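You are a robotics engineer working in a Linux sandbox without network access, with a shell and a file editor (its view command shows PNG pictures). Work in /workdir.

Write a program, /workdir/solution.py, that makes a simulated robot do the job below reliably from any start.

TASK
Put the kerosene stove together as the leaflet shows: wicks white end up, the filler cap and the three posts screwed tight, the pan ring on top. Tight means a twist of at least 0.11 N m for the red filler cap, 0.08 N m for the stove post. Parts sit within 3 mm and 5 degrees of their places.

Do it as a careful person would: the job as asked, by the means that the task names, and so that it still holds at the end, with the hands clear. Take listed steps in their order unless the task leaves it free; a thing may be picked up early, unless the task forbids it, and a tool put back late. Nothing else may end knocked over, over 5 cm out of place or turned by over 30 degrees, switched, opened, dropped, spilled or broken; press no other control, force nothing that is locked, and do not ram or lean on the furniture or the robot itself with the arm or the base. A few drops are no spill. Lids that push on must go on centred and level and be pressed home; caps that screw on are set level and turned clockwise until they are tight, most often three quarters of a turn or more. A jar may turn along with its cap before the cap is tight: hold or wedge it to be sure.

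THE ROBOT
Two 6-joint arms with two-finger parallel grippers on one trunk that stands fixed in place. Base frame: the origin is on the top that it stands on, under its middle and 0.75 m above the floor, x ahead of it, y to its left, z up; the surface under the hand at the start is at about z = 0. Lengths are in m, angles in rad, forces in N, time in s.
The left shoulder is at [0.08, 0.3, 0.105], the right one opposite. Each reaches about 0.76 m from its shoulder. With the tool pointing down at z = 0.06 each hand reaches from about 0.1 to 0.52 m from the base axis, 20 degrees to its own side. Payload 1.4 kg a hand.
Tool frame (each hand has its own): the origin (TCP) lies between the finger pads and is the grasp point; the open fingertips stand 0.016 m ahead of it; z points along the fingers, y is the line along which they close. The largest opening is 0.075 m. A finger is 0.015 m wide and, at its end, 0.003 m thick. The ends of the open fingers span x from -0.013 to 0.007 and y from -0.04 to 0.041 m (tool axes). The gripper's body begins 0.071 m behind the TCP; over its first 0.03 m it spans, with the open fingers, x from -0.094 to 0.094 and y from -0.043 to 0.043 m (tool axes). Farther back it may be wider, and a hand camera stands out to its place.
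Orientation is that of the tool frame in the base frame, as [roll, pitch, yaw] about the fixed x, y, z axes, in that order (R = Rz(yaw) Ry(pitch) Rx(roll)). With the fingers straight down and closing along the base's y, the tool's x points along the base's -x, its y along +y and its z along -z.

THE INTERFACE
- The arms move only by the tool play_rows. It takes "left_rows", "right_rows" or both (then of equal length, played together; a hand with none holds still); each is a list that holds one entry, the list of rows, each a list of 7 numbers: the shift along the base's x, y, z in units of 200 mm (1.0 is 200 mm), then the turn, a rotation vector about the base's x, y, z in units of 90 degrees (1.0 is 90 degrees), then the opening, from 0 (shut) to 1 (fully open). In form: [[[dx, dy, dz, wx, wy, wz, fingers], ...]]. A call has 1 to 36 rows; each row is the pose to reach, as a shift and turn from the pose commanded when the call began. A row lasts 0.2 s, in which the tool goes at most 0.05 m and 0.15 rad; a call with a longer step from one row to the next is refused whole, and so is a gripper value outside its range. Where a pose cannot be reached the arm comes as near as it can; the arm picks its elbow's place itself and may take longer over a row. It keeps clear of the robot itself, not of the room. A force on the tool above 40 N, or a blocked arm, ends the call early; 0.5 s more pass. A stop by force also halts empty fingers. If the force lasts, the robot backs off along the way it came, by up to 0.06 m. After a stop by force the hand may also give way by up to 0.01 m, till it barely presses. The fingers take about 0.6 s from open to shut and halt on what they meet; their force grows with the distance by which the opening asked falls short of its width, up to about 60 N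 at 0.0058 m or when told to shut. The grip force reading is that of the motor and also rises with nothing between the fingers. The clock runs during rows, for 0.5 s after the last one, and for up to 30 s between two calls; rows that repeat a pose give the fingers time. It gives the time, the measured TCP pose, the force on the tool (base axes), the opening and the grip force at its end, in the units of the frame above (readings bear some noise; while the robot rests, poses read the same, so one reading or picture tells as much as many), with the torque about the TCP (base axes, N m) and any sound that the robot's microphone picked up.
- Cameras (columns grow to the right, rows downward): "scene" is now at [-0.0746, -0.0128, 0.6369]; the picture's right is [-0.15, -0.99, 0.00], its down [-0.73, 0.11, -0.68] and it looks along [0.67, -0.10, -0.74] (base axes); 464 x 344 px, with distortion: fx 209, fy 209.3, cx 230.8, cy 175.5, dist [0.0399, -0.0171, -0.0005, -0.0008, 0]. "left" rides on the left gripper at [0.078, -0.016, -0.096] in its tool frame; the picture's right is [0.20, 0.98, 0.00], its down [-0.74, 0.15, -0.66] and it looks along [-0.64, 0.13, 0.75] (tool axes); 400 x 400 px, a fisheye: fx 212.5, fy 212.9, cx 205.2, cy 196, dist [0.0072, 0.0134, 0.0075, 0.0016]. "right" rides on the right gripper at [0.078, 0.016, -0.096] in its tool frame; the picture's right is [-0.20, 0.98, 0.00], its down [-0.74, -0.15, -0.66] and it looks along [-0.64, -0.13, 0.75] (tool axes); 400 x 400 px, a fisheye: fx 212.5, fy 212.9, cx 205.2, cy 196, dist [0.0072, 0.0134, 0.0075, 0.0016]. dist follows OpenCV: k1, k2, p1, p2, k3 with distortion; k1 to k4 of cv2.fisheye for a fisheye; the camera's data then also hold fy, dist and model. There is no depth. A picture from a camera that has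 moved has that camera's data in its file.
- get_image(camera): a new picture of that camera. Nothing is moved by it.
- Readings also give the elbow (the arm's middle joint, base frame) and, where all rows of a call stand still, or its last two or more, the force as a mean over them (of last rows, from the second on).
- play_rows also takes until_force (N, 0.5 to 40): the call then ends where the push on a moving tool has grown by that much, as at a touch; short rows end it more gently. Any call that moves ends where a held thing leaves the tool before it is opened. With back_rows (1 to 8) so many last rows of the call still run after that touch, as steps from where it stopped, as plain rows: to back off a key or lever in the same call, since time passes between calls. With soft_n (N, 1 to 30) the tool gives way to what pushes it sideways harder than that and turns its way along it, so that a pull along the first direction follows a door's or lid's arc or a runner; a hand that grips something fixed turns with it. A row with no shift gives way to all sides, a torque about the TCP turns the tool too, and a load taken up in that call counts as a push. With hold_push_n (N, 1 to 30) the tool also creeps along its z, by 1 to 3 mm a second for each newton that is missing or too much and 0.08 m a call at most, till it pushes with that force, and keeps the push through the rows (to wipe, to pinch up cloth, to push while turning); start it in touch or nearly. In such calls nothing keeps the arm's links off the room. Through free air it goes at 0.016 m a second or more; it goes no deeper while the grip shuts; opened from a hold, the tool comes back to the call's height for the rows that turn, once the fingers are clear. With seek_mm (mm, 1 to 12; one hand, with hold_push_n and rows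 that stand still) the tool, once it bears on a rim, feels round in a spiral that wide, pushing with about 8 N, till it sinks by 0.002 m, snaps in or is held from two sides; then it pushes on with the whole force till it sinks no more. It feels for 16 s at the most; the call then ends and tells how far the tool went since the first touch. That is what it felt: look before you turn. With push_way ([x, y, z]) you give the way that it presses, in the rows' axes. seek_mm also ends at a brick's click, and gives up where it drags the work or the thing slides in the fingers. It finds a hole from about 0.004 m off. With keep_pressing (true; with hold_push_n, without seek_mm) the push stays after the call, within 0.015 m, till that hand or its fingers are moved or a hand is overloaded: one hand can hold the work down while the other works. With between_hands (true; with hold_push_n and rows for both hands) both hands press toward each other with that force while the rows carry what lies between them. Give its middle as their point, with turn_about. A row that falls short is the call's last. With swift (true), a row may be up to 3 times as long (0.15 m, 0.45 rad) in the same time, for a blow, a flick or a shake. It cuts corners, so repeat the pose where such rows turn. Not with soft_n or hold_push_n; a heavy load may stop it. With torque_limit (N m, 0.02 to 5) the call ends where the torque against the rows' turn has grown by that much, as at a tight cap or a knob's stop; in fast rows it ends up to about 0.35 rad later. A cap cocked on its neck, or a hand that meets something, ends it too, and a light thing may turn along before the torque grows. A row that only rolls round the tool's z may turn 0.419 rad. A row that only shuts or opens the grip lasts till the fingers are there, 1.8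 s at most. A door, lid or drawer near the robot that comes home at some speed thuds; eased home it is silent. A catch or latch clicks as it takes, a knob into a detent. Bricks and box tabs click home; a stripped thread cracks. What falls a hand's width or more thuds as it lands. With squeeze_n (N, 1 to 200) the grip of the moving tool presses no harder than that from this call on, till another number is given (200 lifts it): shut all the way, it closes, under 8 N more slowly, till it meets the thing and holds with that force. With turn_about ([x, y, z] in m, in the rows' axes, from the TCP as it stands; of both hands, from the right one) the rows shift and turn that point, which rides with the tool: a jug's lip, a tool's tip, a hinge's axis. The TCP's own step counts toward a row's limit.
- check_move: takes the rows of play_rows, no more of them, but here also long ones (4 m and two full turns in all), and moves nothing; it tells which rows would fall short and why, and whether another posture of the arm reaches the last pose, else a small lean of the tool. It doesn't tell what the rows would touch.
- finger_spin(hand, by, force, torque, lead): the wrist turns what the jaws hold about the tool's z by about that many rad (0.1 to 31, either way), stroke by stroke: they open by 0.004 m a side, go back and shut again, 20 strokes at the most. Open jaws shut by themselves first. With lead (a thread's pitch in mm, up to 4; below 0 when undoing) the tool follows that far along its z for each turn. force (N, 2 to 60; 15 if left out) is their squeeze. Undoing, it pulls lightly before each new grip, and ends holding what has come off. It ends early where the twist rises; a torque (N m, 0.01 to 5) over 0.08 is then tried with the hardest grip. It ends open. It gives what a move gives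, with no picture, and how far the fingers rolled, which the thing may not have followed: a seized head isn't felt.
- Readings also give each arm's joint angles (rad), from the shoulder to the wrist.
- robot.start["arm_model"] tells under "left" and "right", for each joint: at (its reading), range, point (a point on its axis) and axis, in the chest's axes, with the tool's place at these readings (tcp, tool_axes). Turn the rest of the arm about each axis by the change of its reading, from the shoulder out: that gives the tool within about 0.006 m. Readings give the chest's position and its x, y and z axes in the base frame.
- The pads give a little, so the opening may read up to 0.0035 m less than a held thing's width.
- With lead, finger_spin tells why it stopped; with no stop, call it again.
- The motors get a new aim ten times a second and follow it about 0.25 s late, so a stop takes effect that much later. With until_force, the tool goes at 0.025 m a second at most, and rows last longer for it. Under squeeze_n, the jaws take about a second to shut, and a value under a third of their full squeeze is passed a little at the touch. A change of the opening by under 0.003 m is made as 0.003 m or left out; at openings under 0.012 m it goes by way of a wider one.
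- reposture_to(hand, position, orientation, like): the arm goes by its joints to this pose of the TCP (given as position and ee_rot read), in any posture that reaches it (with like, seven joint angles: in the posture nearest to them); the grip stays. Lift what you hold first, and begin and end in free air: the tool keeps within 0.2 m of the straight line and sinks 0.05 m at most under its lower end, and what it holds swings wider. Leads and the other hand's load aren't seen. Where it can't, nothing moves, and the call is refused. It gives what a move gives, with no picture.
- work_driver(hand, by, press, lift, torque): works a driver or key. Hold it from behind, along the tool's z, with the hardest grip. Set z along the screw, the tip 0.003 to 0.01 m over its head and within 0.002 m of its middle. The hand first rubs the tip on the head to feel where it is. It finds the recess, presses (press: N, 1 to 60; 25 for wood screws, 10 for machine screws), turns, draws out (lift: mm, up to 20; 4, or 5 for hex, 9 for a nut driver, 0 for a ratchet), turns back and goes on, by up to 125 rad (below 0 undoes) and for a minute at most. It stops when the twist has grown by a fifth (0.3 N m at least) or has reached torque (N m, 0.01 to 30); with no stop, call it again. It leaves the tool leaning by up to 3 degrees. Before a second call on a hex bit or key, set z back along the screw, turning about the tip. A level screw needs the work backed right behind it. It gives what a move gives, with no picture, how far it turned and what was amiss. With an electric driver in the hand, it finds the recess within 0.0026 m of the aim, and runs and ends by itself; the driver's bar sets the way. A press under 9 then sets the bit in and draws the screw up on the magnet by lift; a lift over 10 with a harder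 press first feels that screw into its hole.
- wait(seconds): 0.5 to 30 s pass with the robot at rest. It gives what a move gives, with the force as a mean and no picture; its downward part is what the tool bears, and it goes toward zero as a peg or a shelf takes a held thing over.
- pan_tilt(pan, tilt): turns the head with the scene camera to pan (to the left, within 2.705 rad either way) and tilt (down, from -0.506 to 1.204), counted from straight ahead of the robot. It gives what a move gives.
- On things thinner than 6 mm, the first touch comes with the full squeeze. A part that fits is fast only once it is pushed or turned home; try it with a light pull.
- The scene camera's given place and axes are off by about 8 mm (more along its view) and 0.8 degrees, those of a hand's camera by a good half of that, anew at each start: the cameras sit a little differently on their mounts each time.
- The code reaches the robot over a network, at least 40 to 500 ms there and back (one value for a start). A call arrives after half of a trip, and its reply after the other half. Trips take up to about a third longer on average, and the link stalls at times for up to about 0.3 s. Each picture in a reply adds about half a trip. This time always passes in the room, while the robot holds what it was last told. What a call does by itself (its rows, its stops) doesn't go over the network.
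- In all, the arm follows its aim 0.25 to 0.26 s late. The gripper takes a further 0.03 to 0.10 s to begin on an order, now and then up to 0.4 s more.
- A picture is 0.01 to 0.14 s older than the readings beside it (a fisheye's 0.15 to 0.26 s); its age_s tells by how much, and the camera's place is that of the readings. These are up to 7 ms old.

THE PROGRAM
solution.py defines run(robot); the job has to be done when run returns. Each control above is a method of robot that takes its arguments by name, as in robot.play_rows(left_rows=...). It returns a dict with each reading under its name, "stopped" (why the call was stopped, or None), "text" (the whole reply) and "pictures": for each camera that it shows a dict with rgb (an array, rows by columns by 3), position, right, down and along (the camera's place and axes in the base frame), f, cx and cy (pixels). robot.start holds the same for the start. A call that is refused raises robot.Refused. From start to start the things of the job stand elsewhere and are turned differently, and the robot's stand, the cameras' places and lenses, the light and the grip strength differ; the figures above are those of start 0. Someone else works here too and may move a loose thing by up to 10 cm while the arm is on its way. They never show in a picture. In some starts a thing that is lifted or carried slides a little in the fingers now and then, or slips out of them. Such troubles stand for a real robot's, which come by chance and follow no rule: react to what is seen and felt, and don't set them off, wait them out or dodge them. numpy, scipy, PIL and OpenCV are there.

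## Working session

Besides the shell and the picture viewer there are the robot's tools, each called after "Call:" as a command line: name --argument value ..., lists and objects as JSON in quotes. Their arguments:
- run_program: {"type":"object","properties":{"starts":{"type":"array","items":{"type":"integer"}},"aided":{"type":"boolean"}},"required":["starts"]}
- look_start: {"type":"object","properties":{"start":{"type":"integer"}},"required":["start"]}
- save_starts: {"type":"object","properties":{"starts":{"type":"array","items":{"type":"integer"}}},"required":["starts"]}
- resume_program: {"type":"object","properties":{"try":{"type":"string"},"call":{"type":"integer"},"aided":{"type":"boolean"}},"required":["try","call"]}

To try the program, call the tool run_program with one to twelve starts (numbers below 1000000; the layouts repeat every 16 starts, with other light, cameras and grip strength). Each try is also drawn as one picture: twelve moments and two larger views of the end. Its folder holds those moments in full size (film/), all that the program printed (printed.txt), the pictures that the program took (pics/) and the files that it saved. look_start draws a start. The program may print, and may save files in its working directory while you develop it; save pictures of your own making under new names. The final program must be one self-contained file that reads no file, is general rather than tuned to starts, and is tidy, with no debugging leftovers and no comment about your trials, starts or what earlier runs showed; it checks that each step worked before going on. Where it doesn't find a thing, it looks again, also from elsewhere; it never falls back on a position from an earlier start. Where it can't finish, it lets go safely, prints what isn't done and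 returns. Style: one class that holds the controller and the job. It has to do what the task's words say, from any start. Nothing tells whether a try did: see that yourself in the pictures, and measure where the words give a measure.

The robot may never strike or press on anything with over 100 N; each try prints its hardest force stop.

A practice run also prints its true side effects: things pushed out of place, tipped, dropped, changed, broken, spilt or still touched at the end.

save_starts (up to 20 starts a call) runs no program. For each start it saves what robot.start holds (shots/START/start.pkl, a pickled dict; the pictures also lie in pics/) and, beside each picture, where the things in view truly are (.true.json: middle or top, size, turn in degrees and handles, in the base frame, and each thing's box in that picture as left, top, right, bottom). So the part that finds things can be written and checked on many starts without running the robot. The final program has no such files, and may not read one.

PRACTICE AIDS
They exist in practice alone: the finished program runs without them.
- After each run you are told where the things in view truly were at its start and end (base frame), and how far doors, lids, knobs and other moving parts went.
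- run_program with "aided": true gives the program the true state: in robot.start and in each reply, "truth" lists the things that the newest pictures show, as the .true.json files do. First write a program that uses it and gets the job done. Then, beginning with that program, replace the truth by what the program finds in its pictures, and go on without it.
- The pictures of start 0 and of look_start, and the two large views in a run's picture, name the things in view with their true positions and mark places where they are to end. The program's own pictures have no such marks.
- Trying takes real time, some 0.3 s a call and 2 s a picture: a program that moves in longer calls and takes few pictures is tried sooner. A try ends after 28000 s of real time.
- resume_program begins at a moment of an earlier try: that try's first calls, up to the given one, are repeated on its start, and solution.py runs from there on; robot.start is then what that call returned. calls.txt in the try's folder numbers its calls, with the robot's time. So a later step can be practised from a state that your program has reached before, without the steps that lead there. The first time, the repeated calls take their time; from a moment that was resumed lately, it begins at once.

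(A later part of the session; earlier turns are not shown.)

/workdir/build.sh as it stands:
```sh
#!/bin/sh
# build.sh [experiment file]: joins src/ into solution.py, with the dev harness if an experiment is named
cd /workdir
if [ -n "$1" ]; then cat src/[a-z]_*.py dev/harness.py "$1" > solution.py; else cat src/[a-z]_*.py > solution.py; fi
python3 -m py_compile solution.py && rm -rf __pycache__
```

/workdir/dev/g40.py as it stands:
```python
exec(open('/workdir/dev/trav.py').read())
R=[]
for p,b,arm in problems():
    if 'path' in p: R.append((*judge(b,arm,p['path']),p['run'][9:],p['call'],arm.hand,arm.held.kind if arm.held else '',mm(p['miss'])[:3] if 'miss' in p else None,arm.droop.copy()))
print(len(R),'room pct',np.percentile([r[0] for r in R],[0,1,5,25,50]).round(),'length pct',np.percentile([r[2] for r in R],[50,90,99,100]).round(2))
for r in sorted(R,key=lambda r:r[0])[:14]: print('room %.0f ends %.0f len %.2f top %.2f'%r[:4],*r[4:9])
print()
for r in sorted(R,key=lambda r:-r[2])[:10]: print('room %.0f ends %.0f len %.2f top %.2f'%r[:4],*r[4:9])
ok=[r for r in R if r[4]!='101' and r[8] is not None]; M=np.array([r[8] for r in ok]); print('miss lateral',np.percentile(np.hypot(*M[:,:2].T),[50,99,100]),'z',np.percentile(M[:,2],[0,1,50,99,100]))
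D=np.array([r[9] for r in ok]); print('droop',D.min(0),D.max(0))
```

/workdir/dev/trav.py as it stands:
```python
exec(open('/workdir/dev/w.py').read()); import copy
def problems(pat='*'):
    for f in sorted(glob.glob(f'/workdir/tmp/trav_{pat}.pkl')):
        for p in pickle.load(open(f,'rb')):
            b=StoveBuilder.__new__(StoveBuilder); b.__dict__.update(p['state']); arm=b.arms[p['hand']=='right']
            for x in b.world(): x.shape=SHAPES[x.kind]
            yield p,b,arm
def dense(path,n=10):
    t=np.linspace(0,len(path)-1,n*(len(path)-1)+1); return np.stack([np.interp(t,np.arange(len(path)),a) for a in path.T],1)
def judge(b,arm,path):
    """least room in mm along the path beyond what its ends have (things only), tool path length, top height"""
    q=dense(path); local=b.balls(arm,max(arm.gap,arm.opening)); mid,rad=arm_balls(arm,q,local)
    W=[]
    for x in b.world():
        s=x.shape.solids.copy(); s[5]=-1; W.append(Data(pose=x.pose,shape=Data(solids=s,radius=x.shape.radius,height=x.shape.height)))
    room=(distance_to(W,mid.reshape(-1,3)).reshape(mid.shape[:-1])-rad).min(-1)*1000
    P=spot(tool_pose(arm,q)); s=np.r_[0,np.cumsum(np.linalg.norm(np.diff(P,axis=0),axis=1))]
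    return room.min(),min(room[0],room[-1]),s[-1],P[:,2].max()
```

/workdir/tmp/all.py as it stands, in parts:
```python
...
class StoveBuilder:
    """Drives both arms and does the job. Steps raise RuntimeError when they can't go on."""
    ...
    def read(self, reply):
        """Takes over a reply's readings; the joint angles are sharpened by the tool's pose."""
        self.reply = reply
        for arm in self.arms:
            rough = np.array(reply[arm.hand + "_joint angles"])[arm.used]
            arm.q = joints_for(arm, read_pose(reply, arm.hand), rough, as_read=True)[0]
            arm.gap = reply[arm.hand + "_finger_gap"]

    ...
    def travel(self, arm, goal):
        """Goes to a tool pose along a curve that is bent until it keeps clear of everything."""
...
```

```bash
cd /workdir && cat src/d_arm.py && cat src/f_parts.py && cat dev/g39.py && cat dev/harness.py | head -120
```

```text
# The arms. Joint angles are always as read; true_chain() tells where they really put the arm.

FULL_GAP = 0.075
FRICTION = np.array([0.007, 0.020, 0.016, 0.015, 0.016, 0.017])
STICTION = np.array([0.010, 0.016, 0.016, 0.013, 0.008, 0.007])
KICK_SCATTER = np.array([0.004, 0.002, 0.002, 0.0015, 0.001, 0.001])
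# An arm's errors: the joints' offsets, their sag for each metre of lever, the camera's seat and the base's seat.
USUAL_ERRORS = np.array([[0] * 6, [0, 0.03, 0, 0.15, 0.1, 0], [0] * 6, [0] * 6])
ERROR_SPREAD = np.array([[0.04, 0.06, 0.08, 0.08, 0.05, 0.05], [0, 0.05, 0.05, 0.1, 0.1, 0],
                         [0.004] * 3 + [0.009] * 3, [0.02, 0.02, 0.01, 0.008, 0.008, 0]])
# A finger's cross-sections in the tool frame: z, x of the front and back edges, y of the inner and outer faces.
FINGER = np.array([[0.016, 0.004, -0.007, 0, 0.003], [0.008, 0.004, -0.014, 0, 0.004], [0, 0.004, -0.022, 0, 0.0055],
                   [-0.011, 0.004, -0.033, 0, 0.008], [-0.022, 0.004, -0.045, 0.001, 0.012],
                   [-0.035, 0.004, -0.06, 0.002, 0.018], [-0.048, 0.004, -0.07, 0.003, 0.025],
                   [-0.06, 0.004, -0.075, 0.004, 0.028]])
# The rest of the left hand as balls (x, y, z, radius); the right one is its mirror image.
PALM = np.array([[x, y, -0.076, 0.018] for x in (-0.01, -0.04, -0.068) for y in (-0.03, 0, 0.03)]
                + [[-0.045, 0, z, 0.033] for z in (-0.105, -0.135, -0.17)]
                + [[x, -0.01, -0.122, 0.013] for x in (0, 0.025, 0.05)] + [[0.083, -0.016, -0.11, 0.021]])
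WRIST = np.array([[-0.045, 0, -0.17]])
TRUNK = np.array([[0.005, 0, 0.06], [-0.09, 0, 0.3]])


def read_pose(reply, hand):
    return make_pose(reply[hand + "_position"], Rotation.from_euler("xyz", reply[hand + "_ee_rot"]).as_matrix())


def make_arm(start, hand):
    """An arm's geometry, what is known of its errors, and its state."""
    model = {key: np.array(value, float) for key, value in start["arm_model"][hand].items()}
    chest = make_pose(start["chest position"], np.array(start["chest axes"]).T)
    used = np.linalg.norm(model["axis"], axis=1) > 0.5
    arm = Data(hand=hand, side=1 if hand == "left" else -1, used=used,
               rest=model["at"][used], limits=model["range"][used].T,
               pivots=placed(chest, model["point"][used]), axes=unit(model["axis"][used]) @ chest[:3, :3].T,
               tool=chest @ make_pose(model["tcp"], Rotation.from_matrix(model["tool_axes"].T).as_matrix()),
               mount=inverse(read_pose(start, hand)) @ camera_pose(start["pictures"][hand]),
               errors=USUAL_ERRORS, sightings=[], bias=np.eye(4), caution=0.0, adrift=False, droop=np.zeros(6),
               stiction=np.array([STICTION] * 2), gap=start[hand + "_finger_gap"], held=None, grip=None)
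    arm.screws = np.zeros((6, 4, 4))
    arm.screws[:, :3, :3] = np.cross(np.eye(3), arm.axes[:, None])
    arm.screws[:, :3, 3] = np.cross(arm.pivots, arm.axes)
    arm.q = arm.aim = joints_for(arm, read_pose(start, hand), arm.rest, as_read=True)[0]
    arm.opening = arm.ordered = min(arm.gap, FULL_GAP)
    return arm


def chain(arm, q):
    """The tool's pose, the joints' pivots and the joints' axes for any stack of joint angles."""
    angle = (q - arm.rest)[..., None, None]
    steps = np.eye(4) + np.sin(angle) * arm.screws + (1 - np.cos(angle)) * (arm.screws @ arm.screws)
    for j in range(1, 6):
        steps[..., j, :, :] = steps[..., j - 1, :, :] @ steps[..., j, :, :]
    pivots, axes = [(steps[..., :3, :3] @ vectors[..., None])[..., 0] for vectors in (arm.pivots, arm.axes)]
    return steps[..., 5, :, :] @ arm.tool, pivots + spot(steps), axes


def true_chain(arm, q):
    """The same, with the arm's errors and with the correction that the latest pictures gave (bias)."""
    pose, pivots, axes = chain(arm, q)
    weight = 0.4 * spot(pose) + 0.6 * pivots[..., 5, :]
    levers = np.cross(axes, weight[..., None, :] - pivots)[..., 2]
    pose, pivots, axes = chain(arm, q + arm.errors[0] - arm.errors[1] * levers)
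    base = arm.bias @ moved(make_pose(arm.pivots[0]), arm.errors[3]) @ make_pose(-arm.pivots[0])
    return base @ pose, placed(base, pivots), axes @ base[:3, :3].T


def tool_pose(arm, q=None):
    return true_chain(arm, arm.q if q is None else q)[0]


def eye_pose(arm, q=None):
    return tool_pose(arm, q) @ moved(arm.mount, arm.errors[2])


def jacobian(point, pivots, axes):
    return np.swapaxes(np.concatenate([np.cross(axes, point[..., None, :] - pivots), axes], -1), -1, -2)


def leeway(arm, q):
    """How far joint angles stay from their limits, from a stretched elbow and from the wrist's flip over the base."""
    pose, pivots, _ = chain(arm, q)
    ahead = ((placed(pose, WRIST)[..., 0, :] - arm.pivots[0]) * polar(1, q[..., 0] * arm.axes[0, 2])).sum(-1)
    slack = np.linalg.norm(pivots[..., [1, 2, 1], :] - pivots[..., [2, 3, 3], :], axis=-1) @ [1, 1, -1]
    return np.min([np.minimum(q - arm.limits[0], arm.limits[1] - q).min(-1), 4 * (ahead - 0.07), 12 * slack], 0)


def joints_for(arm, poses, seed=None, as_read=False):
    """The joint angles for a stack of tool poses, and their leeway (negative: out of reach)."""
    q = np.broadcast_to(arm.rest if seed is None else seed, poses.shape[:-2] + (6,)).copy()
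    if seed is None:
        wrist = placed(poses, WRIST)[..., 0, :] - arm.pivots[0]
        q[..., 0] = np.arctan2(wrist[..., 1], wrist[..., 0]) * arm.axes[0, 2]
    for _ in range(25):
        now, pivots, axes = (chain if as_read else true_chain)(arm, q)
        miss, slope = move_between(now, poses), jacobian(spot(now), pivots, axes)
        if np.abs(miss).max() < 1e-5:
            break
        back = np.swapaxes(slope, -1, -2)
        step = (back @ np.linalg.solve(slope @ back + 1e-4 * AXES, miss[..., None]))[..., 0]
        q += step / np.maximum(1, np.abs(step).max(-1, keepdims=True) / 0.4)
    return q, np.where(np.abs(miss).max(-1) < 5e-4, leeway(arm, q), -1.0)


def effort(arm, path):
    """The size of each step along a path of joint angles; 2 is the most that one row may take."""
    steps = move_between(chain(arm, path[:-1])[0], chain(arm, path[1:])[0])
    return np.maximum(np.linalg.norm(steps[:, :3], axis=1) / 0.025, np.linalg.norm(steps[:, 3:], axis=1) / 0.075)


def finger_points(gap, side):
    """Balls (x, y, z, radius) that stand for one finger, in the tool frame."""
    return np.array([[x, side * (gap / 2 + (inner + outer) / 2), z, (outer - inner) / 2]
                     for z, front, back, inner, outer in FINGER for half in [min(outer - inner, front - back) / 2]
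                     for x in np.linspace(front - half, back + half, int(2 + (front - back) / 0.018))])


def hand_balls(arm, gap):
    return np.vstack([finger_points(gap, -1), finger_points(gap, 1), PALM * [1, arm.side, 1, 1]])


def arm_balls(arm, q, local, thickness=0.05):
    """The middles and radii of the given balls that ride on the tool, and of balls along the forearm and wrist."""
    pose, pivots, _ = true_chain(arm, q)
    forearm = [pivots[..., 2, :] + share * (pivots[..., 3, :] - pivots[..., 2, :]) for share in (0, 0.33, 0.67, 1)]
    links = np.stack(forearm + [pivots[..., 4, :]], -2)
    return np.concatenate([placed(pose, local[:, :3]), links], -2), np.r_[local[:, 3], [thickness] * 5]


def self_room(arm, q):
    """How far the hand and its camera are from where the robot stops them for fear of its upper arm or its trunk."""
    pose, pivots, _ = chain(arm, q)
    points, gaps = placed(pose, np.array([[0.083, -0.016 * arm.side, -0.11], [-0.045, 0, -0.064]])), []
    for foot, top, radii in ((pivots[..., 1:2, :], pivots[..., 2:3, :], [0.065, 0.128]), (*TRUNK, [0.05, 0.09])):
        share = np.clip(((points - foot) * (top - foot)).sum(-1) / ((top - foot) ** 2).sum(-1), 0, 1)
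        gaps.append(np.linalg.norm(points - foot - share[..., None] * (top - foot), axis=-1) - radii)
    return np.minimum(*gaps).min(-1)


def hand_pieces(arm):
    """The corners of convex pieces that enclose the hand, in the base frame."""
    pose, margin = tool_pose(arm), 0.002
    for side in (-1, 1):
        corners = np.array([[[x, side * (arm.gap / 2 + y), z + margin] for x in (front + margin, back - margin)
                             for y in (inner - margin, outer + margin)] for z, front, back, inner, outer in FINGER])
        for a, b in zip(corners, corners[1:]):
            yield placed(pose, np.vstack([a, b]))
    ball = unit(grid(*[(axis, 1, 1) for axis in AXES[:3]])[:, :3])
    for middle, radius in zip(*arm_balls(arm, arm.q, PALM[:-4] * [1, arm.side, 1, 1])):
        yield middle + 1.25 * radius * ball


# Where the hands look from at first: degrees aside of the tank, then the rest of StoveBuilder.posture's arguments.
LOOKOUTS = [(0, 0.27, 0.25, 27, 0, 0), (-14, 0.34, 0.27, 35, 30, 0), (0, 0.37, 0.21, 22, 0, -30),
            (14, 0.40, 0.26, 33, -25, 25), (38, 0.36, 0.22, 25, -35, 0), (45, 0.22, 0.20, 15, -20, 0)]
# Where they look from for a missing thing: degrees outward of straight ahead, reach, height and pitch.
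SEARCH_POSTS = [(aside, *rest) for aside in (-55, -30, -5, 20)
                for rest in ((0.19, 0.19, 12), (0.26, 0.25, 27), (0.35, 0.22, 24))]
# The point between the fingertips that holds things, in the tool frame.
PINCH = np.array([-0.003, 0, 0.008])
# The twist that cap and posts are given, in N m: well over what the task asks for.
TIGHT = 0.18


def way_of_holding(name, height, width, opening, pitches, levels, play, wall=0.0, turns=(0, 0), squeeze=35,
                   levers=(0.01, 0.003), hover=0.011):
    """How a part is held and put in its place.

    It is pinched at a height, on its axis or on its wall. The levels are those of its foot above the board: where it
    is brought to, where it meets its guide, where the hand stops lowering it and where it is seated. It hovers over its
    guide while it is lined up, and the levers tell how much a lean and a turn count against its play. The turns are
    those of its thread, and those that the fingers may lose on the way.
    """
    over, entry, rest, seat = levels
    return Data(name=name, height=height, wall=wall, width=width, opening=opening, release=(width + opening) / 2,
                pitches=np.array(pitches) * DEG, squeeze=squeeze, over=over, entry=entry, rest=rest, seat=seat,
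                play=play, levers=levers, hover=hover, thread=turns[0] * 2 * np.pi, slippage=turns[1] * 2 * np.pi)


HOLDS = {
    "cap": way_of_holding("filler cap", height=0.013, width=0.029, opening=0.048, pitches=(20, 26, 32),
                          levels=(0.1, 0.072, 0.066, 0.06), play=0.0008, turns=(3, 1)),
    "wick": way_of_holding("wick", height=0.046, width=0.009, opening=0.027, pitches=(20, 25, 30),
                           levels=(0.128, 0.1, 0.08, 0.06), play=0.0006),
    "narrow": way_of_holding("narrow sleeve", height=0.074, width=0.055, opening=0.073, pitches=(22, 28, 34),
                             levels=(0.145, 0.109, 0.1, 0.1), play=0.0012),
    "wide": way_of_holding("wide sleeve", height=0.076, width=0.0028, opening=0.022, pitches=(34, 39, 45),
                           levels=(0.2, 0.107, 0.1, 0.1), play=0.0012, wall=0.048, levers=(0.025, 0.003), hover=0.013),
    "spreader": way_of_holding("flame spreader", height=0.021, width=0.0145, opening=0.032, pitches=(22, 28, 34),
                               levels=(0.215, 0.185, 0.178, 0.178), play=0.001),
    "post": way_of_holding("post", height=0.124, width=0.015, opening=0.040, pitches=(28, 35, 42, 50),
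                           levels=(0.105, 0.0765, 0.069, 0.0636), play=0.0007, turns=(4, 0.4)),
    "shield": way_of_holding("heat shield", height=0.086, width=0.003, opening=0.022, pitches=(42, 46, 50),
                             levels=(0.228, 0.107, 0.1, 0.1), play=0.0012, wall=0.0605, squeeze=60,
                             levers=(0.03, 0.003), hover=0.013),
    "ring": way_of_holding("pan ring", height=0.014, width=0.004, opening=0.024, pitches=(35, 39, 43, 47),
                           levels=(0.243, 0.2156, 0.2017, 0.2017), play=0.0007, squeeze=60,
                           levers=(0.037, 0.066), hover=0.018),
}
# The leaflet's steps: each part and its place on the tank.
STEPS = ([("cap", NECK)] + [("wick", WICK_HOLES[i]) for i in (5, 0, 4, 1, 3, 2)]
         + [(kind, np.zeros(3)) for kind in ("narrow", "wide", "spreader")]
         + [("post", stud) for stud in STUDS] + [(kind, np.zeros(3)) for kind in ("shield", "ring")])
# g39.py PROGRAM RUN...: plays runs back and saves each travel problem with the path that was taken
import sys,os,copy,pickle
src=open('/workdir/dev/t_same.py').read(); exec(src[:src.index('out=[]')])
for run in sys.argv[2:]:
    G={}; exec(compile(open(sys.argv[1]).read(),'p','exec'),G); B=G['StoveBuilder']; R=Back(run); OUT=[]; G['print']=lambda *a:None
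    travel,follow=B.travel,B.follow
    def tr(b,arm,goal):
        OUT.append(dict(run=run,call=len(R.calls),state=copy.deepcopy({k:v for k,v in b.__dict__.items() if k not in('robot','reply')}),hand=arm.hand,goal=goal)); travel(b,arm,goal)
        OUT[-1]['miss']=G['move_between'](goal,G['tool_pose'](arm))
    def fo(b,arm,path,pace,*a,**k):
        if pace==1.5: OUT[-1]['path']=path
        return follow(b,arm,path,pace,*a,**k)
    B.travel,B.follow=tr,fo
    try: G['run'](R)
    except End: pass
    pickle.dump(OUT,open(f'/workdir/tmp/trav_{run}.pkl','wb')); print(run,len(OUT),R.same,len(R.L),flush=True)


# ---- dev harness (not part of the solution) ----
import pickle, time, os, glob, traceback
np.set_printoptions(precision=4, suppress=True, linewidth=170, legacy='1.25')
LOG = []
def say(*a):
    with open('log.txt', 'a') as f: __import__('builtins').print('[%d]' % Spy.count, *a, file=f)
class Spy:
    count = 0
    def __init__(s, robot): s.robot = robot; s.start = robot.start; s.Refused = robot.Refused; s.last = robot.start; s.truth = robot.start.get('truth')
    def __getattr__(s, name):
        def call(**kw):
            o = getattr(s.robot, name)(**kw); Spy.count += 1
            d = dict(o)
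            if d.get('pictures'): d['pictures'] = {c: {**p, 'rgb': cv2.imencode('.png', np.asarray(p['rgb'], np.uint8))[1]} for c, p in d['pictures'].items()}
            with open('log.pkl', 'ab') as f: pickle.dump((Spy.count, name, kw, d), f)
            LOG.append(name)
            if 'left_position' in o: s.last = o
            if o.get('truth'): s.truth = o['truth']
            odd = {k: o[k] for k in o if k not in s.start and k not in ('taken', 'truth') and 'joints allow' not in k and 'mean force' not in k or k == 'stopped' and o[k]}
            if odd: say('  !!', name, odd)
            return o
        return call
def checkpoint(b, name):
    pickle.dump((Spy.count, {k: v for k, v in b.__dict__.items() if k not in ('robot', 'reply')}), open(f'cp_{name}.pkl', 'wb')); say('checkpoint', name)
def restore(robot, path):
    b = StoveBuilder.__new__(StoveBuilder); Spy.count, d = pickle.load(open(path, 'rb')); b.__dict__.update(d); b.robot = robot; b.reply = robot.start
    for body in b.world() + [a.held for a in b.arms if a.held]: body.shape = SHAPES[body.kind]
    return b
def watch(name, after=None):
    f = getattr(StoveBuilder, name)
    def g(self, *a, **k):
        n, t = Spy.count, time.process_time(); r = f(self, *a, **k)
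        say(name, 'calls', Spy.count - n, 'cpu %.1f' % (time.process_time() - t), after(self, r, *a, **k) if after else ''); return r
    setattr(StoveBuilder, name, g)
def mm(m): return (np.r_[m[:3] * 1000, m[3:] / DEG]).round(1)
def run(robot):
    spy = Spy(robot); t = time.time(); pickle.dump(robot.start, open('log.pkl', 'wb'))
    try: experiment(spy)
    except Exception: say(traceback.format_exc()); print(traceback.format_exc()[-600:])
    finally:
        print('calls', Spy.count, 'pics', LOG.count('get_image'), 'real', round(time.time() - t), 'cpu', round(time.process_time()), 'MB', __import__('resource').getrusage(0).ru_maxrss // 1000)
NAMES = {'wick tube':'wick','wide pierced sleeve':'wide','narrow pierced sleeve':'narrow','black pan ring':'ring','heat shield':'shield','flame spreader':'spreader','red filler cap':'cap','stove post':'post'}
def START(): return int(os.getcwd().split('start')[-1].split('_')[0].split('/')[0])
def known_layout(b):
    B = lambda k, x, y, z=0.: make_body(k, b.tank.pose @ make_pose([x - .32, y, z]))
    b.loose = []; b.add_loose([B('cap', .365, .185), B('narrow', .255, -.245), B('wide', .27, -.355), B('shield', .385, .32), B('spreader', .23, -.165), B('ring', .44, -.275)] + [B('post', .487, y) for y in (.08, 0, -.08)] + [B('wick', .26, .17 + .042 * i, .027) for i in range(6)])
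def part(b, kind): return [x for x in b.loose if x.kind == kind][0]
def tell(b, name):
    T = [t for t in b.robot.truth or [] if NAMES.get(t['name'], 'tank') == name and t['name'] in list(NAMES) + ['stove tank']]
    say('   truth', name, [{k: v for k, v in t.items() if k not in ('name', 'size', 'box')} for t in T if np.hypot(t['centre'][0] - .32, t['centre'][1]) < .16])
VIEWS = []
def keep_views(b, tag, views, bodies):
    import copy
    VIEWS.append((Spy.count, tag, [Data(**{k: (v.astype(np.uint8) if k == 'rgb' else v) for k, v in w.__dict__.items() if k not in ('smooth', 'grain', 'arm')}) for w in views], [Data(kind=x.kind, pose=x.pose) for x in bodies], [Data(kind=x.kind, pose=x.pose) for x in b.world()]))
    with open('views.pkl', 'ab') as f: pickle.dump(VIEWS.pop(), f)
    return ''
def az(T): return round(yaw_of(T @ yawed(np.pi)) / DEG)
def rel(b, pose): return mm(move_between(np.eye(4), inverse(b.tank.pose) @ pose))
def truth_near(b, body):
    T = b.robot.truth or []; tank = [t for t in T if t['name'] == 'stove tank']
    T = [t for t in T if NAMES.get(t['name']) == body.kind]
    if not T or not tank: return ''
    c = np.array(tank[0]['centre'][:2]); t = min(T, key=lambda t: np.linalg.norm(t['centre'][:2] - c - within(b.tank.pose, spot(body.pose))[:2]))
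    return 'TRUE', ((t['centre'][:2] - c) * 1000).round(), round(t['foot_top_z'][0] * 1000 - 9), 'tilt', t['tilt'], 'yaw', t['yaw'], 'tank', c, tank[0]['yaw']
def standard_watches():
    G = globals(); R = []
    def wrap(name, after):
        f = G[name]
        def g(*a, **k):
            r = f(*a, **k); after(r, *a, **k); return r
        G[name] = g
    wrap('register', lambda r, view, *a: R.append('%s%d/%d' % ('' if r else 'UNSURE', view.matched, view.visible)))
    def regs(): out = 'reg ' + ' '.join(R[-4:]); R.clear(); return out
    C = []
    wrap('certainty', lambda r, body, views, world: C.append((r, views, body.pose)))
    G['print'] = lambda *a, **k: (say('PRINT', *a), __import__('builtins').print(*a, **k))
    watch('travel', lambda b, r, arm, goal: (arm.hand, mm(move_between(goal, tool_pose(arm)))[:3], 't', b.robot.last['time_s']))
    watch('glide', lambda b, r, arm, goal, *a, **k: (arm.hand, r, mm(move_between(goal, tool_pose(arm)))))
    watch('lift', lambda b, r, arm, h: (arm.hand, round(h, 3), 'z', spot(tool_pose(arm))[2].round(3)))
    watch('settle', lambda b, r, arm, goal, point, *a: mm(move_between(goal @ make_pose(point), tool_pose(arm) @ make_pose(point))))
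    watch('set_fingers', lambda b, r, arm, *a, **k: (arm.hand, 'gap', arm.gap, b.robot.last[arm.hand + '_grasp_force']))
    watch('stroke', lambda b, r, P, *a, **k: (not b.reply['stopped'], round(r / DEG), 'F' if 'torque_limit' in k else '' if 'swift' in k else 'X', round(P.body.turned / DEG), 'gap', P.arm.gap, mm(move_between(b.tank.pose @ raised(P.site, HOLDS[P.body.kind].seat), tool_pose(P.arm) @ P.arm.grip))[:5], 't', b.robot.last['time_s']))
    watch('survey', lambda b, r, v: [(x.kind, rel(b, x.pose)[:2]) for x in b.loose if x.kind != 'rack'])
    watch('look_for', lambda b, r, kind, p, n: [(x.kind, rel(b, x.pose)) for x in b.loose if x.kind == kind])
    watch('find_stove', lambda b, r: (mm(move_between(np.eye(4), b.tank.pose)), regs()))
    f = StoveBuilder.pick
    def pick(b, P):
        x = P.body; say('=== PICK', x.kind, P.arm.hand, 'score %.2f' % P.score, 'pitch %.0f' % (np.arccos(-P.grip[2, 2]) / DEG), 'az', az(x.pose @ P.turn @ P.grip), az(P.site @ P.grip), 'sweep', round(P.sweep / DEG), rel(b, x.pose)[:3], 't', b.robot.last['time_s']); C.clear()
        try: f(b, P)
        finally:
            if C: say('picked', 'cert %.2f' % C[-1][0], rel(b, x.pose), 'gap', P.arm.gap, truth_near(b, x)[:5], keep_views(b, 'pick', C[-1][1], [x]))
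    StoveBuilder.pick = pick
    watch('find_held', lambda b, r, arm, *a: (regs(), [(v.matched, v.visible) for v in r], 'at', rel(b, arm.held.pose), 'pinch', mm(np.r_[within(arm.grip, PINCH), 0, 0, 0])[:3], truth_near(b, arm.held)[:5], keep_views(b, 'held', r, [arm.held])))
    watch('put', lambda b, r, P: ('t', b.robot.last['time_s']))
    g = StoveBuilder.check_seat
    def seat(b, P):
        C.clear(); S = b.tank.pose @ raised(P.site, HOLDS[P.body.kind].seat)
        try: return g(b, P)
        finally:
            if C: say('SEAT', P.body.kind, regs(), 'cert %.2f' % C[-1][0], mm(move_between(S, C[-1][2])), truth_near(b, P.body), 'mine', mm(move_between(np.eye(4), b.tank.pose))[[0, 1, 5]], 't', b.robot.last['time_s'], keep_views(b, 'seat', C[-1][1], [P.body]))
    StoveBuilder.check_seat = seat
    m = StoveBuilder.mount
    def mount(b, kind, site): checkpoint(b, 'step%d' % len(b.fitted)); m(b, kind, site)
    StoveBuilder.mount = mount
```

```bash
cd /workdir && cat src/a_geom.py && ./build.sh && time python3 dev/g40.py
```

```text
"""Assembles the kerosene stove in the leaflet's order, guided by outlines matched in the cameras' pictures."""
from types import SimpleNamespace as Data

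import cv2
import numpy as np
from scipy.linalg import block_diag
from scipy.optimize import least_squares
from scipy.spatial.distance import cdist
from scipy.spatial.transform import Rotation

DEG = np.pi / 180
UP = np.array([0.0, 0.0, 1.0])
AXES = np.eye(6)


# Poses are 4 x 4 matrices. A move is a shift followed by a rotation vector, both in the base's axes.

def unit(v):
    return v / (np.linalg.norm(v, axis=-1, keepdims=True) + 1e-12)


def polar(radius, angle, z=0.0):
    """Points given by their distance from the z axis, their angle round it and their height."""
    return np.stack(np.broadcast_arrays(radius * np.cos(angle), radius * np.sin(angle), z), -1)


def turn(rotvec):
    """The rotation matrices of a stack of rotation vectors."""
    rotvec = np.array(rotvec, float)
    return Rotation.from_rotvec(rotvec.reshape(-1, 3)).as_matrix().reshape(rotvec.shape + (3,))


def make_pose(place=(0, 0, 0), rot=np.eye(3)):
    pose = np.zeros(np.broadcast_shapes(np.shape(place)[:-1], np.shape(rot)[:-2]) + (4, 4))
    pose[..., :3, :3], pose[..., :3, 3], pose[..., 3, 3] = rot, place, 1
    return pose


def yawed(angle, place=(0, 0, 0)):
    return make_pose(place, turn(np.multiply.outer(angle, UP)))


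def pointing(place, heading, pitch):
    """The tool's pose with the fingers pointing down and leaning by the pitch toward the heading."""
    return yawed(heading, place) @ make_pose(rot=turn(np.multiply.outer(np.pi - np.asarray(pitch), [0, 1, 0])))


def spot(pose):
    """A pose's position."""
    return pose[..., :3, 3]


def yaw_of(pose):
    return np.arctan2(pose[..., 1, 0], pose[..., 0, 0])


def inverse(pose):
    return np.linalg.inv(pose)


def placed(pose, points):
    """Points of a pose's own frame in the outer frame."""
    shift = spot(pose) if pose.ndim == 2 else spot(pose)[..., None, :]
    return points @ np.swapaxes(pose[..., :3, :3], -1, -2) + shift


def within(pose, points):
    """Points of the outer frame in a pose's own frame."""
    return (points - spot(pose)) @ pose[:3, :3]


def moved(pose, move):
    move = np.asarray(move, float)
    return make_pose(spot(pose) + move[..., :3], turn(move[..., 3:]) @ pose[..., :3, :3])


def raised(pose, height):
    return moved(pose, np.multiply.outer(height, AXES[2]))


def move_between(start, end):
    rot = end[..., :3, :3] @ np.swapaxes(start[..., :3, :3], -1, -2)
    rotvec = Rotation.from_matrix(rot.reshape(-1, 3, 3)).as_rotvec().reshape(rot.shape[:-1])
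    return np.concatenate([spot(end) - spot(start), rotvec], -1)


def grid(*axes):
    """All sums of steps along the given axes; each is (a move, half range, step)."""
    moves = np.zeros((1, 6))
    for way, span, step in axes:
        n = int(round(span / step))
        moves = (moves[:, None] + np.outer(np.arange(-n, n + 1) * step, way)).reshape(-1, 6)
    return moves


def flat_grid(span, step):
    """Level shifts that fill a square."""
    return grid((AXES[0], span, step), (AXES[1], span, step))


# Pictures

def camera_pose(picture):
    axes = np.array([picture["right"], picture["down"], picture["along"]], float).T
    return make_pose(picture["position"], Rotation.from_matrix(axes).as_matrix())


def make_view(picture):
    """A picture with its camera's pose, and maps of its edges (grain), its brass and what the robot leaves free."""
    rgb = np.asarray(picture["rgb"], np.float32)
    view = Data(pose=camera_pose(picture), rgb=rgb, smooth=cv2.GaussianBlur(rgb, (0, 0), 0.6),
                focal=np.array([picture["f"], picture["fy"]]), centre=np.array([picture["cx"], picture["cy"]]),
                dist=np.array(picture["dist"]), fisheye=picture["model"] == "fisheye")
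    soft = np.sqrt(cv2.GaussianBlur(rgb, (0, 0), 0.8) + 8) * 20
    gx, gy = cv2.Sobel(soft, cv2.CV_32F, 1, 0) / 8, cv2.Sobel(soft, cv2.CV_32F, 0, 1) / 8
    xx, yy, xy = (gx * gx).sum(2), (gy * gy).sum(2), (gx * gy).sum(2)
    view.grain = np.dstack([xx - yy, 2 * xy]) / (xx + yy + 40)[..., None]
    yellow, blue = view.smooth[..., :2].min(2), view.smooth[..., 2]
    view.brass = np.clip(((yellow - blue) / (yellow + blue + 10) - 0.2) / 0.3, 0, 1)
    view.free = np.zeros(rgb.shape[:2], np.uint8)
    view.free[3:-3, 3:-3] = 1
    if view.fisheye:
        v, u = np.indices(view.free.shape)
        view.free[np.hypot(u - view.centre[0], v - view.centre[1]) > 1.07 * view.focal[0]] = 0
    return view


def to_pixels(view, local):
    """Where points of the camera's own frame show in its picture."""
    k = view.dist
    if view.fisheye:
        r = np.hypot(local[..., 0], local[..., 1]) + 1e-12
        t = np.minimum(np.arctan2(r, local[..., 2]), 1.7)
        s = t * t
        flat = local[..., :2] * (t * (1 + s * (k[0] + s * (k[1] + s * (k[2] + s * k[3])))) / r)[..., None]
    else:
        depth = np.maximum(local[..., 2], 0.45 * np.hypot(local[..., 0], local[..., 1]) + 1e-6)
        x, y = local[..., 0] / depth, local[..., 1] / depth
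        s = x * x + y * y
        g = 1 + s * (k[0] + s * (k[1] + s * k[4]))
        flat = np.stack([x * g + 2 * k[2] * x * y + k[3] * (s + 2 * x * x),
                         y * g + k[2] * (s + 2 * y * y) + 2 * k[3] * x * y], -1)
    return flat * view.focal + view.centre


def project(view, points):
    return to_pixels(view, within(view.pose, points))


def sample(image, pixels, how=cv2.INTER_LINEAR):
    """An image's values at a stack of pixels."""
    flat = np.asarray(pixels, np.float32).reshape(-1, 2)
    padded = np.vstack([flat, np.zeros((1024 - len(flat) % 1024, 2), np.float32)]).reshape(-1, 1024, 2)
    values = cv2.remap(image, padded, None, how).reshape((-1,) + image.shape[2:])
    return values[:len(flat)].reshape(np.shape(pixels)[:-1] + image.shape[2:])


def in_sight(view, points):
    return sample(view.free, project(view, points), cv2.INTER_NEAREST) > 0


def cover(view, corners):
    """Marks what a convex piece of the robot hides in a picture."""
    local = within(view.pose, corners)
    local = local[unit(local)[:, 2] > 0.2]
    if len(local) > 2:
        cv2.fillConvexPoly(view.free, cv2.convexHull(np.round(to_pixels(view, local)).astype(np.int32)), 0)
845 room pct [-9.  7. 13. 20. 28.] length pct [0.26 0.47 0.7  1.03]
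room -9 ends 15 len 1.03 top 0.66 101 431 right post [ 4.   9.5 24.5]
room -5 ends -5 len 0.36 top 0.25 103 511 right  [-0.9 -1.1  2.9]
room -4 ends -4 len 0.35 top 0.25 105 604 right  [-4.2  0.3 -0.2]
room -4 ends -4 len 0.37 top 0.25 109 527 right  [-3.  -0.7 -0.9]
room -3 ends -3 len 0.31 top 0.25 104 526 right  [-0.7 -1.4  1.1]
room -2 ends -2 len 0.33 top 0.25 100 431 right  [ 2.1 -2.2  0.5]
room -1 ends -1 len 0.33 top 0.25 102 546 left  [0.8 4.4 0.8]
room 5 ends 5 len 0.26 top 0.25 101 619 right  [-0.6 -0.7 -0.1]
room 7 ends 7 len 0.31 top 0.23 107 75 left  [ 1.7 -1.1  2.7]
room 7 ends 10 len 0.38 top 0.34 105 518 right  [-0.4  1.2  2. ]
room 8 ends 12 len 0.47 top 0.40 106 447 right  [-1.2  2.6  7.2]
room 9 ends 9 len 0.30 top 0.18 106 92 left  [0.5 0.2 1.1]
room 9 ends 9 len 0.30 top 0.24 111 75 left  [ 0.7 -0.6  3.5]
room 9 ends 9 len 0.49 top 0.24 105 107 left  [-0.4 -2.   2.9]

room -9 ends 15 len 1.03 top 0.66 101 431 right post [ 4.   9.5 24.5]
room 16 ends 16 len 0.99 top 0.61 107 429 left  [ 1.  -0.8  4.6]
room 29 ends 29 len 0.87 top 0.44 111 542 right ring [-2.2 -0.8 -3.1]
room 21 ends 22 len 0.81 top 0.42 101 639 left  [-1.6  1.2  3.1]
room 23 ends 23 len 0.77 top 0.48 101 429 left  [0.9 2.5 1.8]
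room 15 ends 15 len 0.76 top 0.51 102 473 right post [-4.5 -4.3  0.3]
room 29 ends 29 len 0.74 top 0.37 110 645 right ring [-0.1  2.9  0.9]
room 40 ends 40 len 0.73 top 0.41 102 659 right  [-0.3  0.6 -1. ]
room 18 ends 18 len 0.70 top 0.41 105 114 left wick [ 3.   1.7 -2.3]
room 13 ends 26 len 0.69 top 0.41 109 666 right  [ 0.7 -1.6  1.4]
miss lateral [1.7464 5.878  7.2835] z [-13.5    -8.265   0.4     7.365  10.7  ]
droop [-0.018  -0.0237 -0.0255 -0.0394 -0.0397 -0.0638] [0.0129 0.015  0.0236 0.0207 0.0261 0.0481]
real	0m8.664s
user	0m8.534s
sys	0m0.296s
```

```bash
cd /workdir && cat dev/w.py && cat > dev/g41.py <<'EOF'
# g41.py [stride]: runs the present travel() on the saved problems and judges the paths
exec(open('/workdir/dev/trav.py').read())
import time
step=int(sys.argv[1]) if len(sys.argv)>1 else 1
R=[];F=[]
class Done(Exception): pass
def fo(b,arm,path,pace,*a,**k): b.path=path; raise Done
StoveBuilder.follow=fo
er=StoveBuilder.elbow_room; N=[0]
def er2(b,*a): N[0]+=1; return er(b,*a)
StoveBuilder.elbow_room=er2
for i,(p,b,arm) in enumerate(problems()):
    if i%step or 'path' not in p: continue
    t=time.process_time(); N[0]=0
    try: b.travel(arm,p['goal'])
    except Done: R.append((*judge(b,arm,b.path),p['run'][9:],p['call'],arm.hand,arm.held.kind if arm.held else '',N[0],time.process_time()-t,judge(b,arm,p['path'])[2]))
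    except RuntimeError as e: F.append((p['run'][9:],p['call'],arm.hand,arm.held.kind if arm.held else '',str(e)))
print(len(R),'fails',F)
print('room-min(ends,20) pct',np.percentile([r[0]-min(r[1],20) for r in R],[0,1,5,25,50]).round(),'length pct',np.percentile([r[2] for r in R],[50,90,99,100]).round(2),'mean len %.3f'%np.mean([r[2] for r in R]),'evals',np.percentile([r[8] for r in R],[50,90,99,100]),'cpu sum %.0f max %.1f'%(sum(r[9] for r in R),max(r[9] for r in R)))
for r in sorted(R,key=lambda r:r[0]-min(r[1],20))[:6]: print('room %.0f ends %.0f len %.2f top %.2f'%r[:4],*r[4:9])
print()
for r in sorted(R,key=lambda r:-r[2])[:6]: print('room %.0f ends %.0f len %.2f top %.2f'%r[:4],*r[4:9],'was %.2f'%r[10])
print()
for r in sorted(R,key=lambda r:-r[8])[:8]: print('room %.0f ends %.0f len %.2f top %.2f'%r[:4],*r[4:9],'was %.2f'%r[10])
EOF
time python3 dev/g41.py
```

```text
import pickle,glob,time,sys,json,os
open('/workdir/tmp/all.py','w').write(''.join(open(_f).read() for _f in sorted(glob.glob('/workdir/src/[a-z]_*.py')))); exec(compile(open('/workdir/tmp/all.py').read(),'/workdir/tmp/all.py','exec'))
sys.path.insert(0,'/workdir/dev'); from mont import mont; from zoom import zoom
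np.set_printoptions(precision=4,suppress=True,linewidth=170,legacy='1.25')
def start(i): return pickle.load(open(f'/workdir/shots/{i}/start.pkl','rb'))
def truth(i): return json.load(open(glob.glob(f'/workdir/shots/{i}/pics/*scene.true.json')[0]))['things']
def draw(v,bodies,world=None,box=None,s=3,gamma=.65,spacing=3,mask=True,size=None):
    H,W=v.rgb.shape[:2]; x0,y0,x1,y1=[int(a) for a in (box or (0,0,W,H))]; x0=max(x0,0);y0=max(y0,0)
    if size: s=size/(x1-x0)
    z=zoom(v.rgb.astype(np.uint8),x0,y0,x1,y1,s,gamma,0); C=[(255,0,255),(0,255,255),(255,255,0),(255,0,0),(0,80,255)]
    for i,b in enumerate(bodies):
        P=shown(b,v,world or bodies,spacing)[0]
        if not len(P): continue
        for u,w in project(v,P[in_sight(v,P)] if mask else P): cv2.circle(z,(int((u-x0+.5)*s*16-8),int((w-y0+.5)*s*16-8)),13,C[i%5],-1,cv2.LINE_AA,4)
    return z
def around(v,p,r=50):
    u,w=project(v,np.array(p)); u=int(np.clip(u,r,v.rgb.shape[1]-r)); w=int(np.clip(w,r,v.rgb.shape[0]-r)); return (u-r,w-r,u+r,w+r)

def lastrun(k=-1): return sorted(glob.glob('/workdir/runs/*'),key=lambda p:(int(os.path.basename(p).split('_')[0]),os.path.getmtime(p)))[k]
def mm(m): return (np.r_[m[:3] * 1000, m[3:] / DEG]).round(1)
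def show(ims,cols=3,labels=None): mont(ims,'/workdir/tmp/a.png',cols,labels=labels)
def stream(path):
    with open(path,'rb') as f:
        while True:
            try: yield pickle.load(f)
            except EOFError: return
def load(run): return [(n,tag,views,[make_body(x.kind,x.pose) for x in bodies],[make_body(x.kind,x.pose) for x in world]) for n,tag,views,bodies,world in stream(f'/workdir/runs/{run}/views.pkl')]
def load_log(run):
    L=list(stream(f'/workdir/runs/{run}/log.pkl'))
    if len(L)==1 and isinstance(L[0],tuple): return L[0]
    for l in L[1:]:
        for p in (l[3].get('pictures') or {}).values(): p['rgb']=cv2.imdecode(p['rgb'],1)
    return L[0],L[1:]
def revive(v):
    w=make_view(dict(rgb=v.rgb,right=v.pose[:3,0],down=v.pose[:3,1],along=v.pose[:3,2],position=spot(v.pose),f=v.focal[0],fy=v.focal[1],cx=v.centre[0],cy=v.centre[1],dist=v.dist,model='fisheye' if v.fisheye else ''))
    w.free=v.free.copy(); return w
NAMES = {'wick tube':'wick','wide pierced sleeve':'wide','narrow pierced sleeve':'narrow','black pan ring':'ring','heat shield':'shield','flame spreader':'spreader','red filler cap':'cap','stove post':'post','stove tank':'tank'}
def builder(run,cp='step0'):
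    b=StoveBuilder.__new__(StoveBuilder); n,d=pickle.load(open(f'/workdir/runs/{run}/cp_{cp}.pkl','rb')); b.__dict__.update(d)
    for x in b.world(): x.halo=0; x.shape=SHAPES[x.kind]
    for a in b.arms: a.adrift=False; a.used=np.arange(7)!=2
    return b
def all_views(run,upto=1e9,since=0):
    """every hand picture of a run as (call, view), posed by the calibrated arms"""
    b=builder(run); st,LOG=load_log(run); out=[]
    for a in b.arms: a.q=a.rest
    for n,name,kw,o in LOG:
        if n>upto: break
        if 'left_position' in o:
            for a in b.arms: a.q=joints_for(a,read_pose(o,a.hand),a.q,as_read=True)[0]; a.gap=o[a.hand+'_finger_gap']
        if name=='get_image' and kw['camera']!='scene' and n>=since:
            b.robot=Data(get_image=lambda camera:o); v=b.look(b.arms[kw['camera']=='right']); v.truth=o.get('truth'); v.tool=[tool_pose(a) for a in b.arms]; out.append((n,v))
    return b,st,out
def true_bodies(b,things):
    T=[t for t in things if t['name']=='stove tank'][0]; base=b.tank.pose@make_pose([-T['centre'][0],-T['centre'][1],-.009])
    return [make_body(NAMES[t['name']],base@yawed((t['yaw']+90)*DEG,[*t['centre'][:2],t['foot_top_z'][0]])) for t in things if t['name'] in NAMES and t['name']!='stove tank']
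def scatter(series,xr,yr,title='',size=260,step=(10,5),line=False):
    im=np.full((size,size,3),255,np.uint8); X=lambda x:int((x-xr[0])/(xr[1]-xr[0])*size); Y=lambda y:int(size-(y-yr[0])/(yr[1]-yr[0])*size)
    for x in np.arange(np.ceil(xr[0]/step[0])*step[0],xr[1],step[0]): cv2.line(im,(X(x),0),(X(x),size),(120,)*3 if abs(x)<1e-9 else (225,)*3)
    for y in np.arange(np.ceil(yr[0]/step[1])*step[1],yr[1],step[1]): cv2.line(im,(0,Y(y)),(size,Y(y)),(120,)*3 if abs(y)<1e-9 else (225,)*3)
    for s,c in zip(series,[(200,0,0),(0,0,220),(0,150,0),(200,120,0),(150,0,150),(0,150,150)]):
        for x,y in s: cv2.circle(im,(X(x),Y(y)),2,c,-1)
    cv2.putText(im,title,(25,12),0,.4,(0,0,0)); cv2.rectangle(im,(0,0),(size-1,size-1),(0,0,0)); return im
845 fails []
room-min(ends,20) pct [-24.  -3.  -1.   0.   8.] length pct [0.26 0.47 0.7  1.03] mean len 0.272 evals [2.   3.   4.56 8.  ] cpu sum 53 max 0.5
room -9 ends 15 len 1.03 top 0.66 101 431 right post 5
room 13 ends 26 len 0.69 top 0.41 109 666 right  3
room 10 ends 16 len 0.55 top 0.45 101 424 right  4
room 14 ends 22 len 0.51 top 0.36 108 511 left  6
room 15 ends 24 len 0.53 top 0.20 100 26 right  2
room 12 ends 16 len 0.58 top 0.29 102 629 left  3

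room -9 ends 15 len 1.03 top 0.66 101 431 right post 5 was 1.03
room 16 ends 16 len 0.99 top 0.61 107 429 left  3 was 0.99
room 29 ends 29 len 0.87 top 0.44 111 542 right ring 3 was 0.87
room 21 ends 22 len 0.81 top 0.42 101 639 left  3 was 0.81
room 23 ends 23 len 0.77 top 0.48 101 429 left  4 was 0.77
room 15 ends 15 len 0.76 top 0.51 102 473 right post 3 was 0.76

room 23 ends 23 len 0.44 top 0.29 105 635 left  8 was 0.44
room 22 ends 40 len 0.64 top 0.38 106 551 right  6 was 0.64
room 14 ends 22 len 0.51 top 0.36 108 511 left  6 was 0.51
room -9 ends 15 len 1.03 top 0.66 101 431 right post 5 was 1.03
room 40 ends 40 len 0.73 top 0.41 102 659 right  5 was 0.73
room 20 ends 20 len 0.61 top 0.41 103 546 left  5 was 0.61
room 22 ends 22 len 0.54 top 0.37 106 476 left  5 was 0.54
room 27 ends 27 len 0.47 top 0.21 107 604 right  5 was 0.47
real	0m56.475s
user	1m0.538s
sys	0m1.946s
```

```bash
cd /workdir && ls runs | sed 's/_start.*//' | uniq -c | tr '\n' ' ' ; echo; cat > dev/g42.py <<'EOF'
import glob,re,numpy as np
T=[];S=[];G=[]
for f in sorted(glob.glob('/workdir/runs/*/log.txt')):
    r=f.split('/')[-2]
    if int(r[:3])<17: continue
    for l in open(f):
        m=re.match(r"\[(\d+)\] (travel|settle|glide) calls (\d+) cpu \S+ .*?\[([^\]]*)\]",l)
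        if not m: continue
        v=np.array([float(x) for x in m[4].replace(',',' ').split()])
        {'travel':T,'settle':S,'glide':G}[m[2]].append((np.linalg.norm(v[:3]),r,int(m[1]),v))
for n,X in (('travel',T),('settle',S),('glide',G)):
    print(n,len(X),np.percentile([x[0] for x in X],[50,90,99,99.9]).round(1))
    for x in sorted([x for x in X if x[1]!='026_start101'],key=lambda x:-x[0])[:12]: print('   %.1f'%x[0],*x[1:])
EOF
python3 dev/g42.py
```

```text
      1 002       1 003       3 004       1 005       1 006       1 007       4 008       1 009       1 010       4 011       8 012      12 013      12 015      12 016       1 017       1 018       1 019       1 020       1 021       1 022       1 023       1 024       1 025      12 026 
travel 1077 [ 3.3  5.9  9.4 13.7]
   13.8 026_start110 403 [  2.6   1.2 -13.5]
   12.0 022_start52 552 [  1.1  -0.2 -11.9]
   11.8 026_start108 572 [ 4.6  2.  10.7]
   10.8 026_start109 672 [-1.   1.2 10.7]
   10.3 023_start52 487 [ -0.9  -1.1 -10.2]
   10.0 025_start52 489 [-0.2 -2.9 -9.6]
   9.9 026_start100 555 [ 1.3 -0.5 -9.8]
   9.6 026_start104 637 [1.2 1.6 9.4]
   9.6 026_start104 479 [ 1.1  0.4 -9.5]
   9.4 026_start109 645 [-0.6  3.5 -8.7]
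   9.3 026_start100 21 [ 0.6  0.9 -9.2]
   9.1 026_start103 444 [-2.7  4.3 -7.6]
settle 612 [  1.2   3.5  17.3 176.9]
   8.0 026_start105 424 [ 2.8  5.4  5.2 -1.6  0.4  1.4]
   7.8 026_start105 607 [ 0.1  0.4  7.8 -0.  -0.8  0.2]
   7.1 026_start103 514 [ 1.2  0.4  7.   0.2 -0.4 -0.3]
   7.1 026_start103 360 [ 0.1  1.1 -7.  -0.4  1.1 -0.3]
   6.9 021_start52 486 [-1.3 -1.  -6.7  4.3  0.2 -0.8]
   6.6 026_start111 526 [0.1 0.2 6.6 1.1 0.1 0.8]
   5.6 026_start109 448 [ 1.   0.5  5.5 -0.  -0.2  0.4]
   5.5 026_start110 194 [-0.4 -0.8  5.4  0.2  0.4 -0.1]
   5.4 026_start105 447 [ 0.8  0.2 -5.3 -0.5  1.   0. ]
   5.3 026_start110 241 [-0.3 -0.8  5.2  0.3  0.5  0. ]
   5.2 026_start100 569 [-0.   0.1 -5.2  1.3  1.4  0.1]
   5.2 026_start102 651 [0.5 0.7 5.1 0.6 1.8 2. ]
glide 675 [ 3.1  6.9 28.6 72.9]
   22.4 026_start105 313 [ 1.1  3.4 22.1 -1.6 -1.5 -0.1]
   10.6 026_start109 558 [  1.1  -0.3 -10.5  -1.3   1.   -0. ]
   10.5 026_start107 614 [ -0.1   0.1 -10.5  -0.9   1.4   0.4]
   10.2 026_start105 725 [ 1.1  2.2 -9.9 -1.3  1.1  0. ]
   10.0 026_start109 575 [ 1.   1.8  9.8  1.3 -1.4  0.1]
   10.0 026_start109 555 [-0.1 -0.4 10.   1.1 -1.3  0.1]
   9.9 026_start103 462 [ 0.1 -2.5  9.6 -0.9 -1.5 -0.4]
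   9.9 026_start110 405 [ 1.2  2.  -9.6  1.7  1.4  0.1]
   9.8 026_start102 385 [ 0.3  3.7 -9.1  0.2  1.3  0.2]
   9.8 026_start109 567 [ 1.2 -0.4  9.7  1.  -1.4 -0.4]
   9.7 026_start109 570 [ 0.3  0.9 -9.7 -1.4  0.9  0.1]
   9.7 026_start110 476 [ 1.6  1.9 -9.4  0.5  0.8 -0.7]
```

```bash
cd /workdir && sed -i 's/if int(r\[:3\])<17: continue/if not 12<=int(r[:3])<17: continue/' dev/g42.py && python3 dev/g42.py | cut -c1-110; grep -n "^\[3[01][0-9]\]" runs/026_start105/log.txt | cut -c1-200 | head -20
```

```text
travel 2846 [ 3.3  6.  10.6 26.3]
   32.0 013_start29 907 [27.1  4.8 16.3]
   29.6 013_start29 911 [24.9  7.8 14. ]
   29.1 013_start31 373 [ 26.7 -10.8   4.3]
   25.8 013_start29 676 [-17.   18.4  -6.2]
   23.8 013_start29 670 [-23.3  -3.4  -3.4]
   23.4 013_start22 719 [-12.5  19.   -5.4]
   22.0 013_start22 713 [-21.3  -2.3  -5. ]
   20.0 012_start15 670 [ 2.2  6.2 18.9]
   15.0 013_start16 882 [12.8  1.3  7.7]
   14.6 013_start18 930 [10.4  4.4  9.2]
   14.0 016_start52 505 [ 8.4  4.6 10.2]
   13.9 013_start22 432 [-13.3  -2.5  -3.1]
settle 2115 [ 1.4  7.4 14.3 35.7]
   42.8 013_start22 383 [-28.6  31.3  -6.1   9.5   7.3  -7.1]
   37.2 013_start20 360 [-21.2  29.5  -7.9   9.8   4.7 -11.3]
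   35.9 013_start22 707 [-24.1  26.6  -1.1  10.7   8.2  -8.8]
   33.9 013_start22 694 [-21.8  23.6 -10.9   5.4   4.4  -1. ]
   33.9 013_start22 396 [-22.8  25.   -1.3   9.7   7.8  -8.8]
   31.9 013_start22 409 [-21.5  23.5   0.5   9.3   7.6  -7.1]
   31.3 013_start20 378 [-19.4  24.4  -2.8   8.6   7.1  -6.1]
   29.2 012_start15 611 [ 9.6 23.3 14.8  8.7 -4.6 -0.3]
   28.6 013_start16 310 [-16.4  23.4  -1.7   8.3   6.    4.6]
   28.5 013_start20 604 [-18.3  20.5  -7.5   4.2   2.8  -0.4]
   25.7 013_start16 543 [-14.8  20.4  -4.8   8.3   2.6  -2.9]
   24.3 013_start18 1340 [-19.5  14.   -4.    4.8   5.   -4.9]
glide 2517 [ 3.4  9.9 25.7 36.5]
   40.1 013_start20 362 [-20.7  26.   22.4   2.8   2.8   0.8]
   39.8 013_start22 709 [-23.6  23.9  21.3   2.9   3.3   0.5]
   36.8 013_start18 1106 [-20.4  20.3  23.    1.9   3.    1.2]
   36.2 013_start18 1342 [-20.8  18.   23.6   1.4   3.5   1.1]
   35.6 013_start18 567 [-19.9  18.2  23.3   1.2   3.3   1.1]
   33.4 013_start20 368 [-19.8  26.8  -2.2   5.6   4.9   0.4]
   32.1 013_start20 625 [-19.5  25.4  -2.2   5.8   4.5   0.8]
   31.5 012_start4 63 [ -1.1  -0.8 -31.5  -0.3   0.1  -0. ]
   30.9 013_start22 697 [-21.3  21.9  -4.7   5.4   4.6  -0. ]
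   29.9 013_start20 619 [-11.2  12.7  24.6   0.3   0.6   0.4]
   29.8 013_start22 424 [-18.4  16.3  16.8   1.3   2.7   0.2]
   29.3 013_start20 381 [-18.9  22.2  -2.7   4.7   4.7   0.5]
185:[301] find_held calls 2 cpu 0.8 ('reg 463/523 244/370', [(26, 32), (17, 22)], 'at', array([-37. ,   0.3, 107.2,  -0.5,   3. ,  -2.7]), 'pinch', array([-0.6, -1.7, 48.7]), '', '')
186:[311] settle calls 10 cpu 0.0 [-0.1  1.9  0.4 -0.9  3.6 15.9]
187:[313] glide calls 1 cpu 0.0 ('left', True, array([ 1.1,  3.4, 22.1, -1.6, -1.5, -0.1]))
188:[315] find_held calls 2 cpu 0.9 ('reg 448/503 242/364', [(26, 31), (16, 20)], 'at', array([-32.4,   2.7, 101.2,  -1.5,  -1.9,  -9.8]), 'pinch', array([-0.5, -1.7, 48. ]), '', '')
189:[316] glide calls 1 cpu 0.0 ('left', True, array([ 1.9,  2.6, -0.3,  0.7,  0.3,  0.1]))
190:[318] find_held calls 2 cpu 0.9 ('reg 448/512 246/374', [(27, 31), (15, 22)], 'at', array([-35.2,   4. , 109.8,   0.9,   0.7,  -9.8]), 'pinch', array([-0.8, -1.7, 47.9]), '', '')
```

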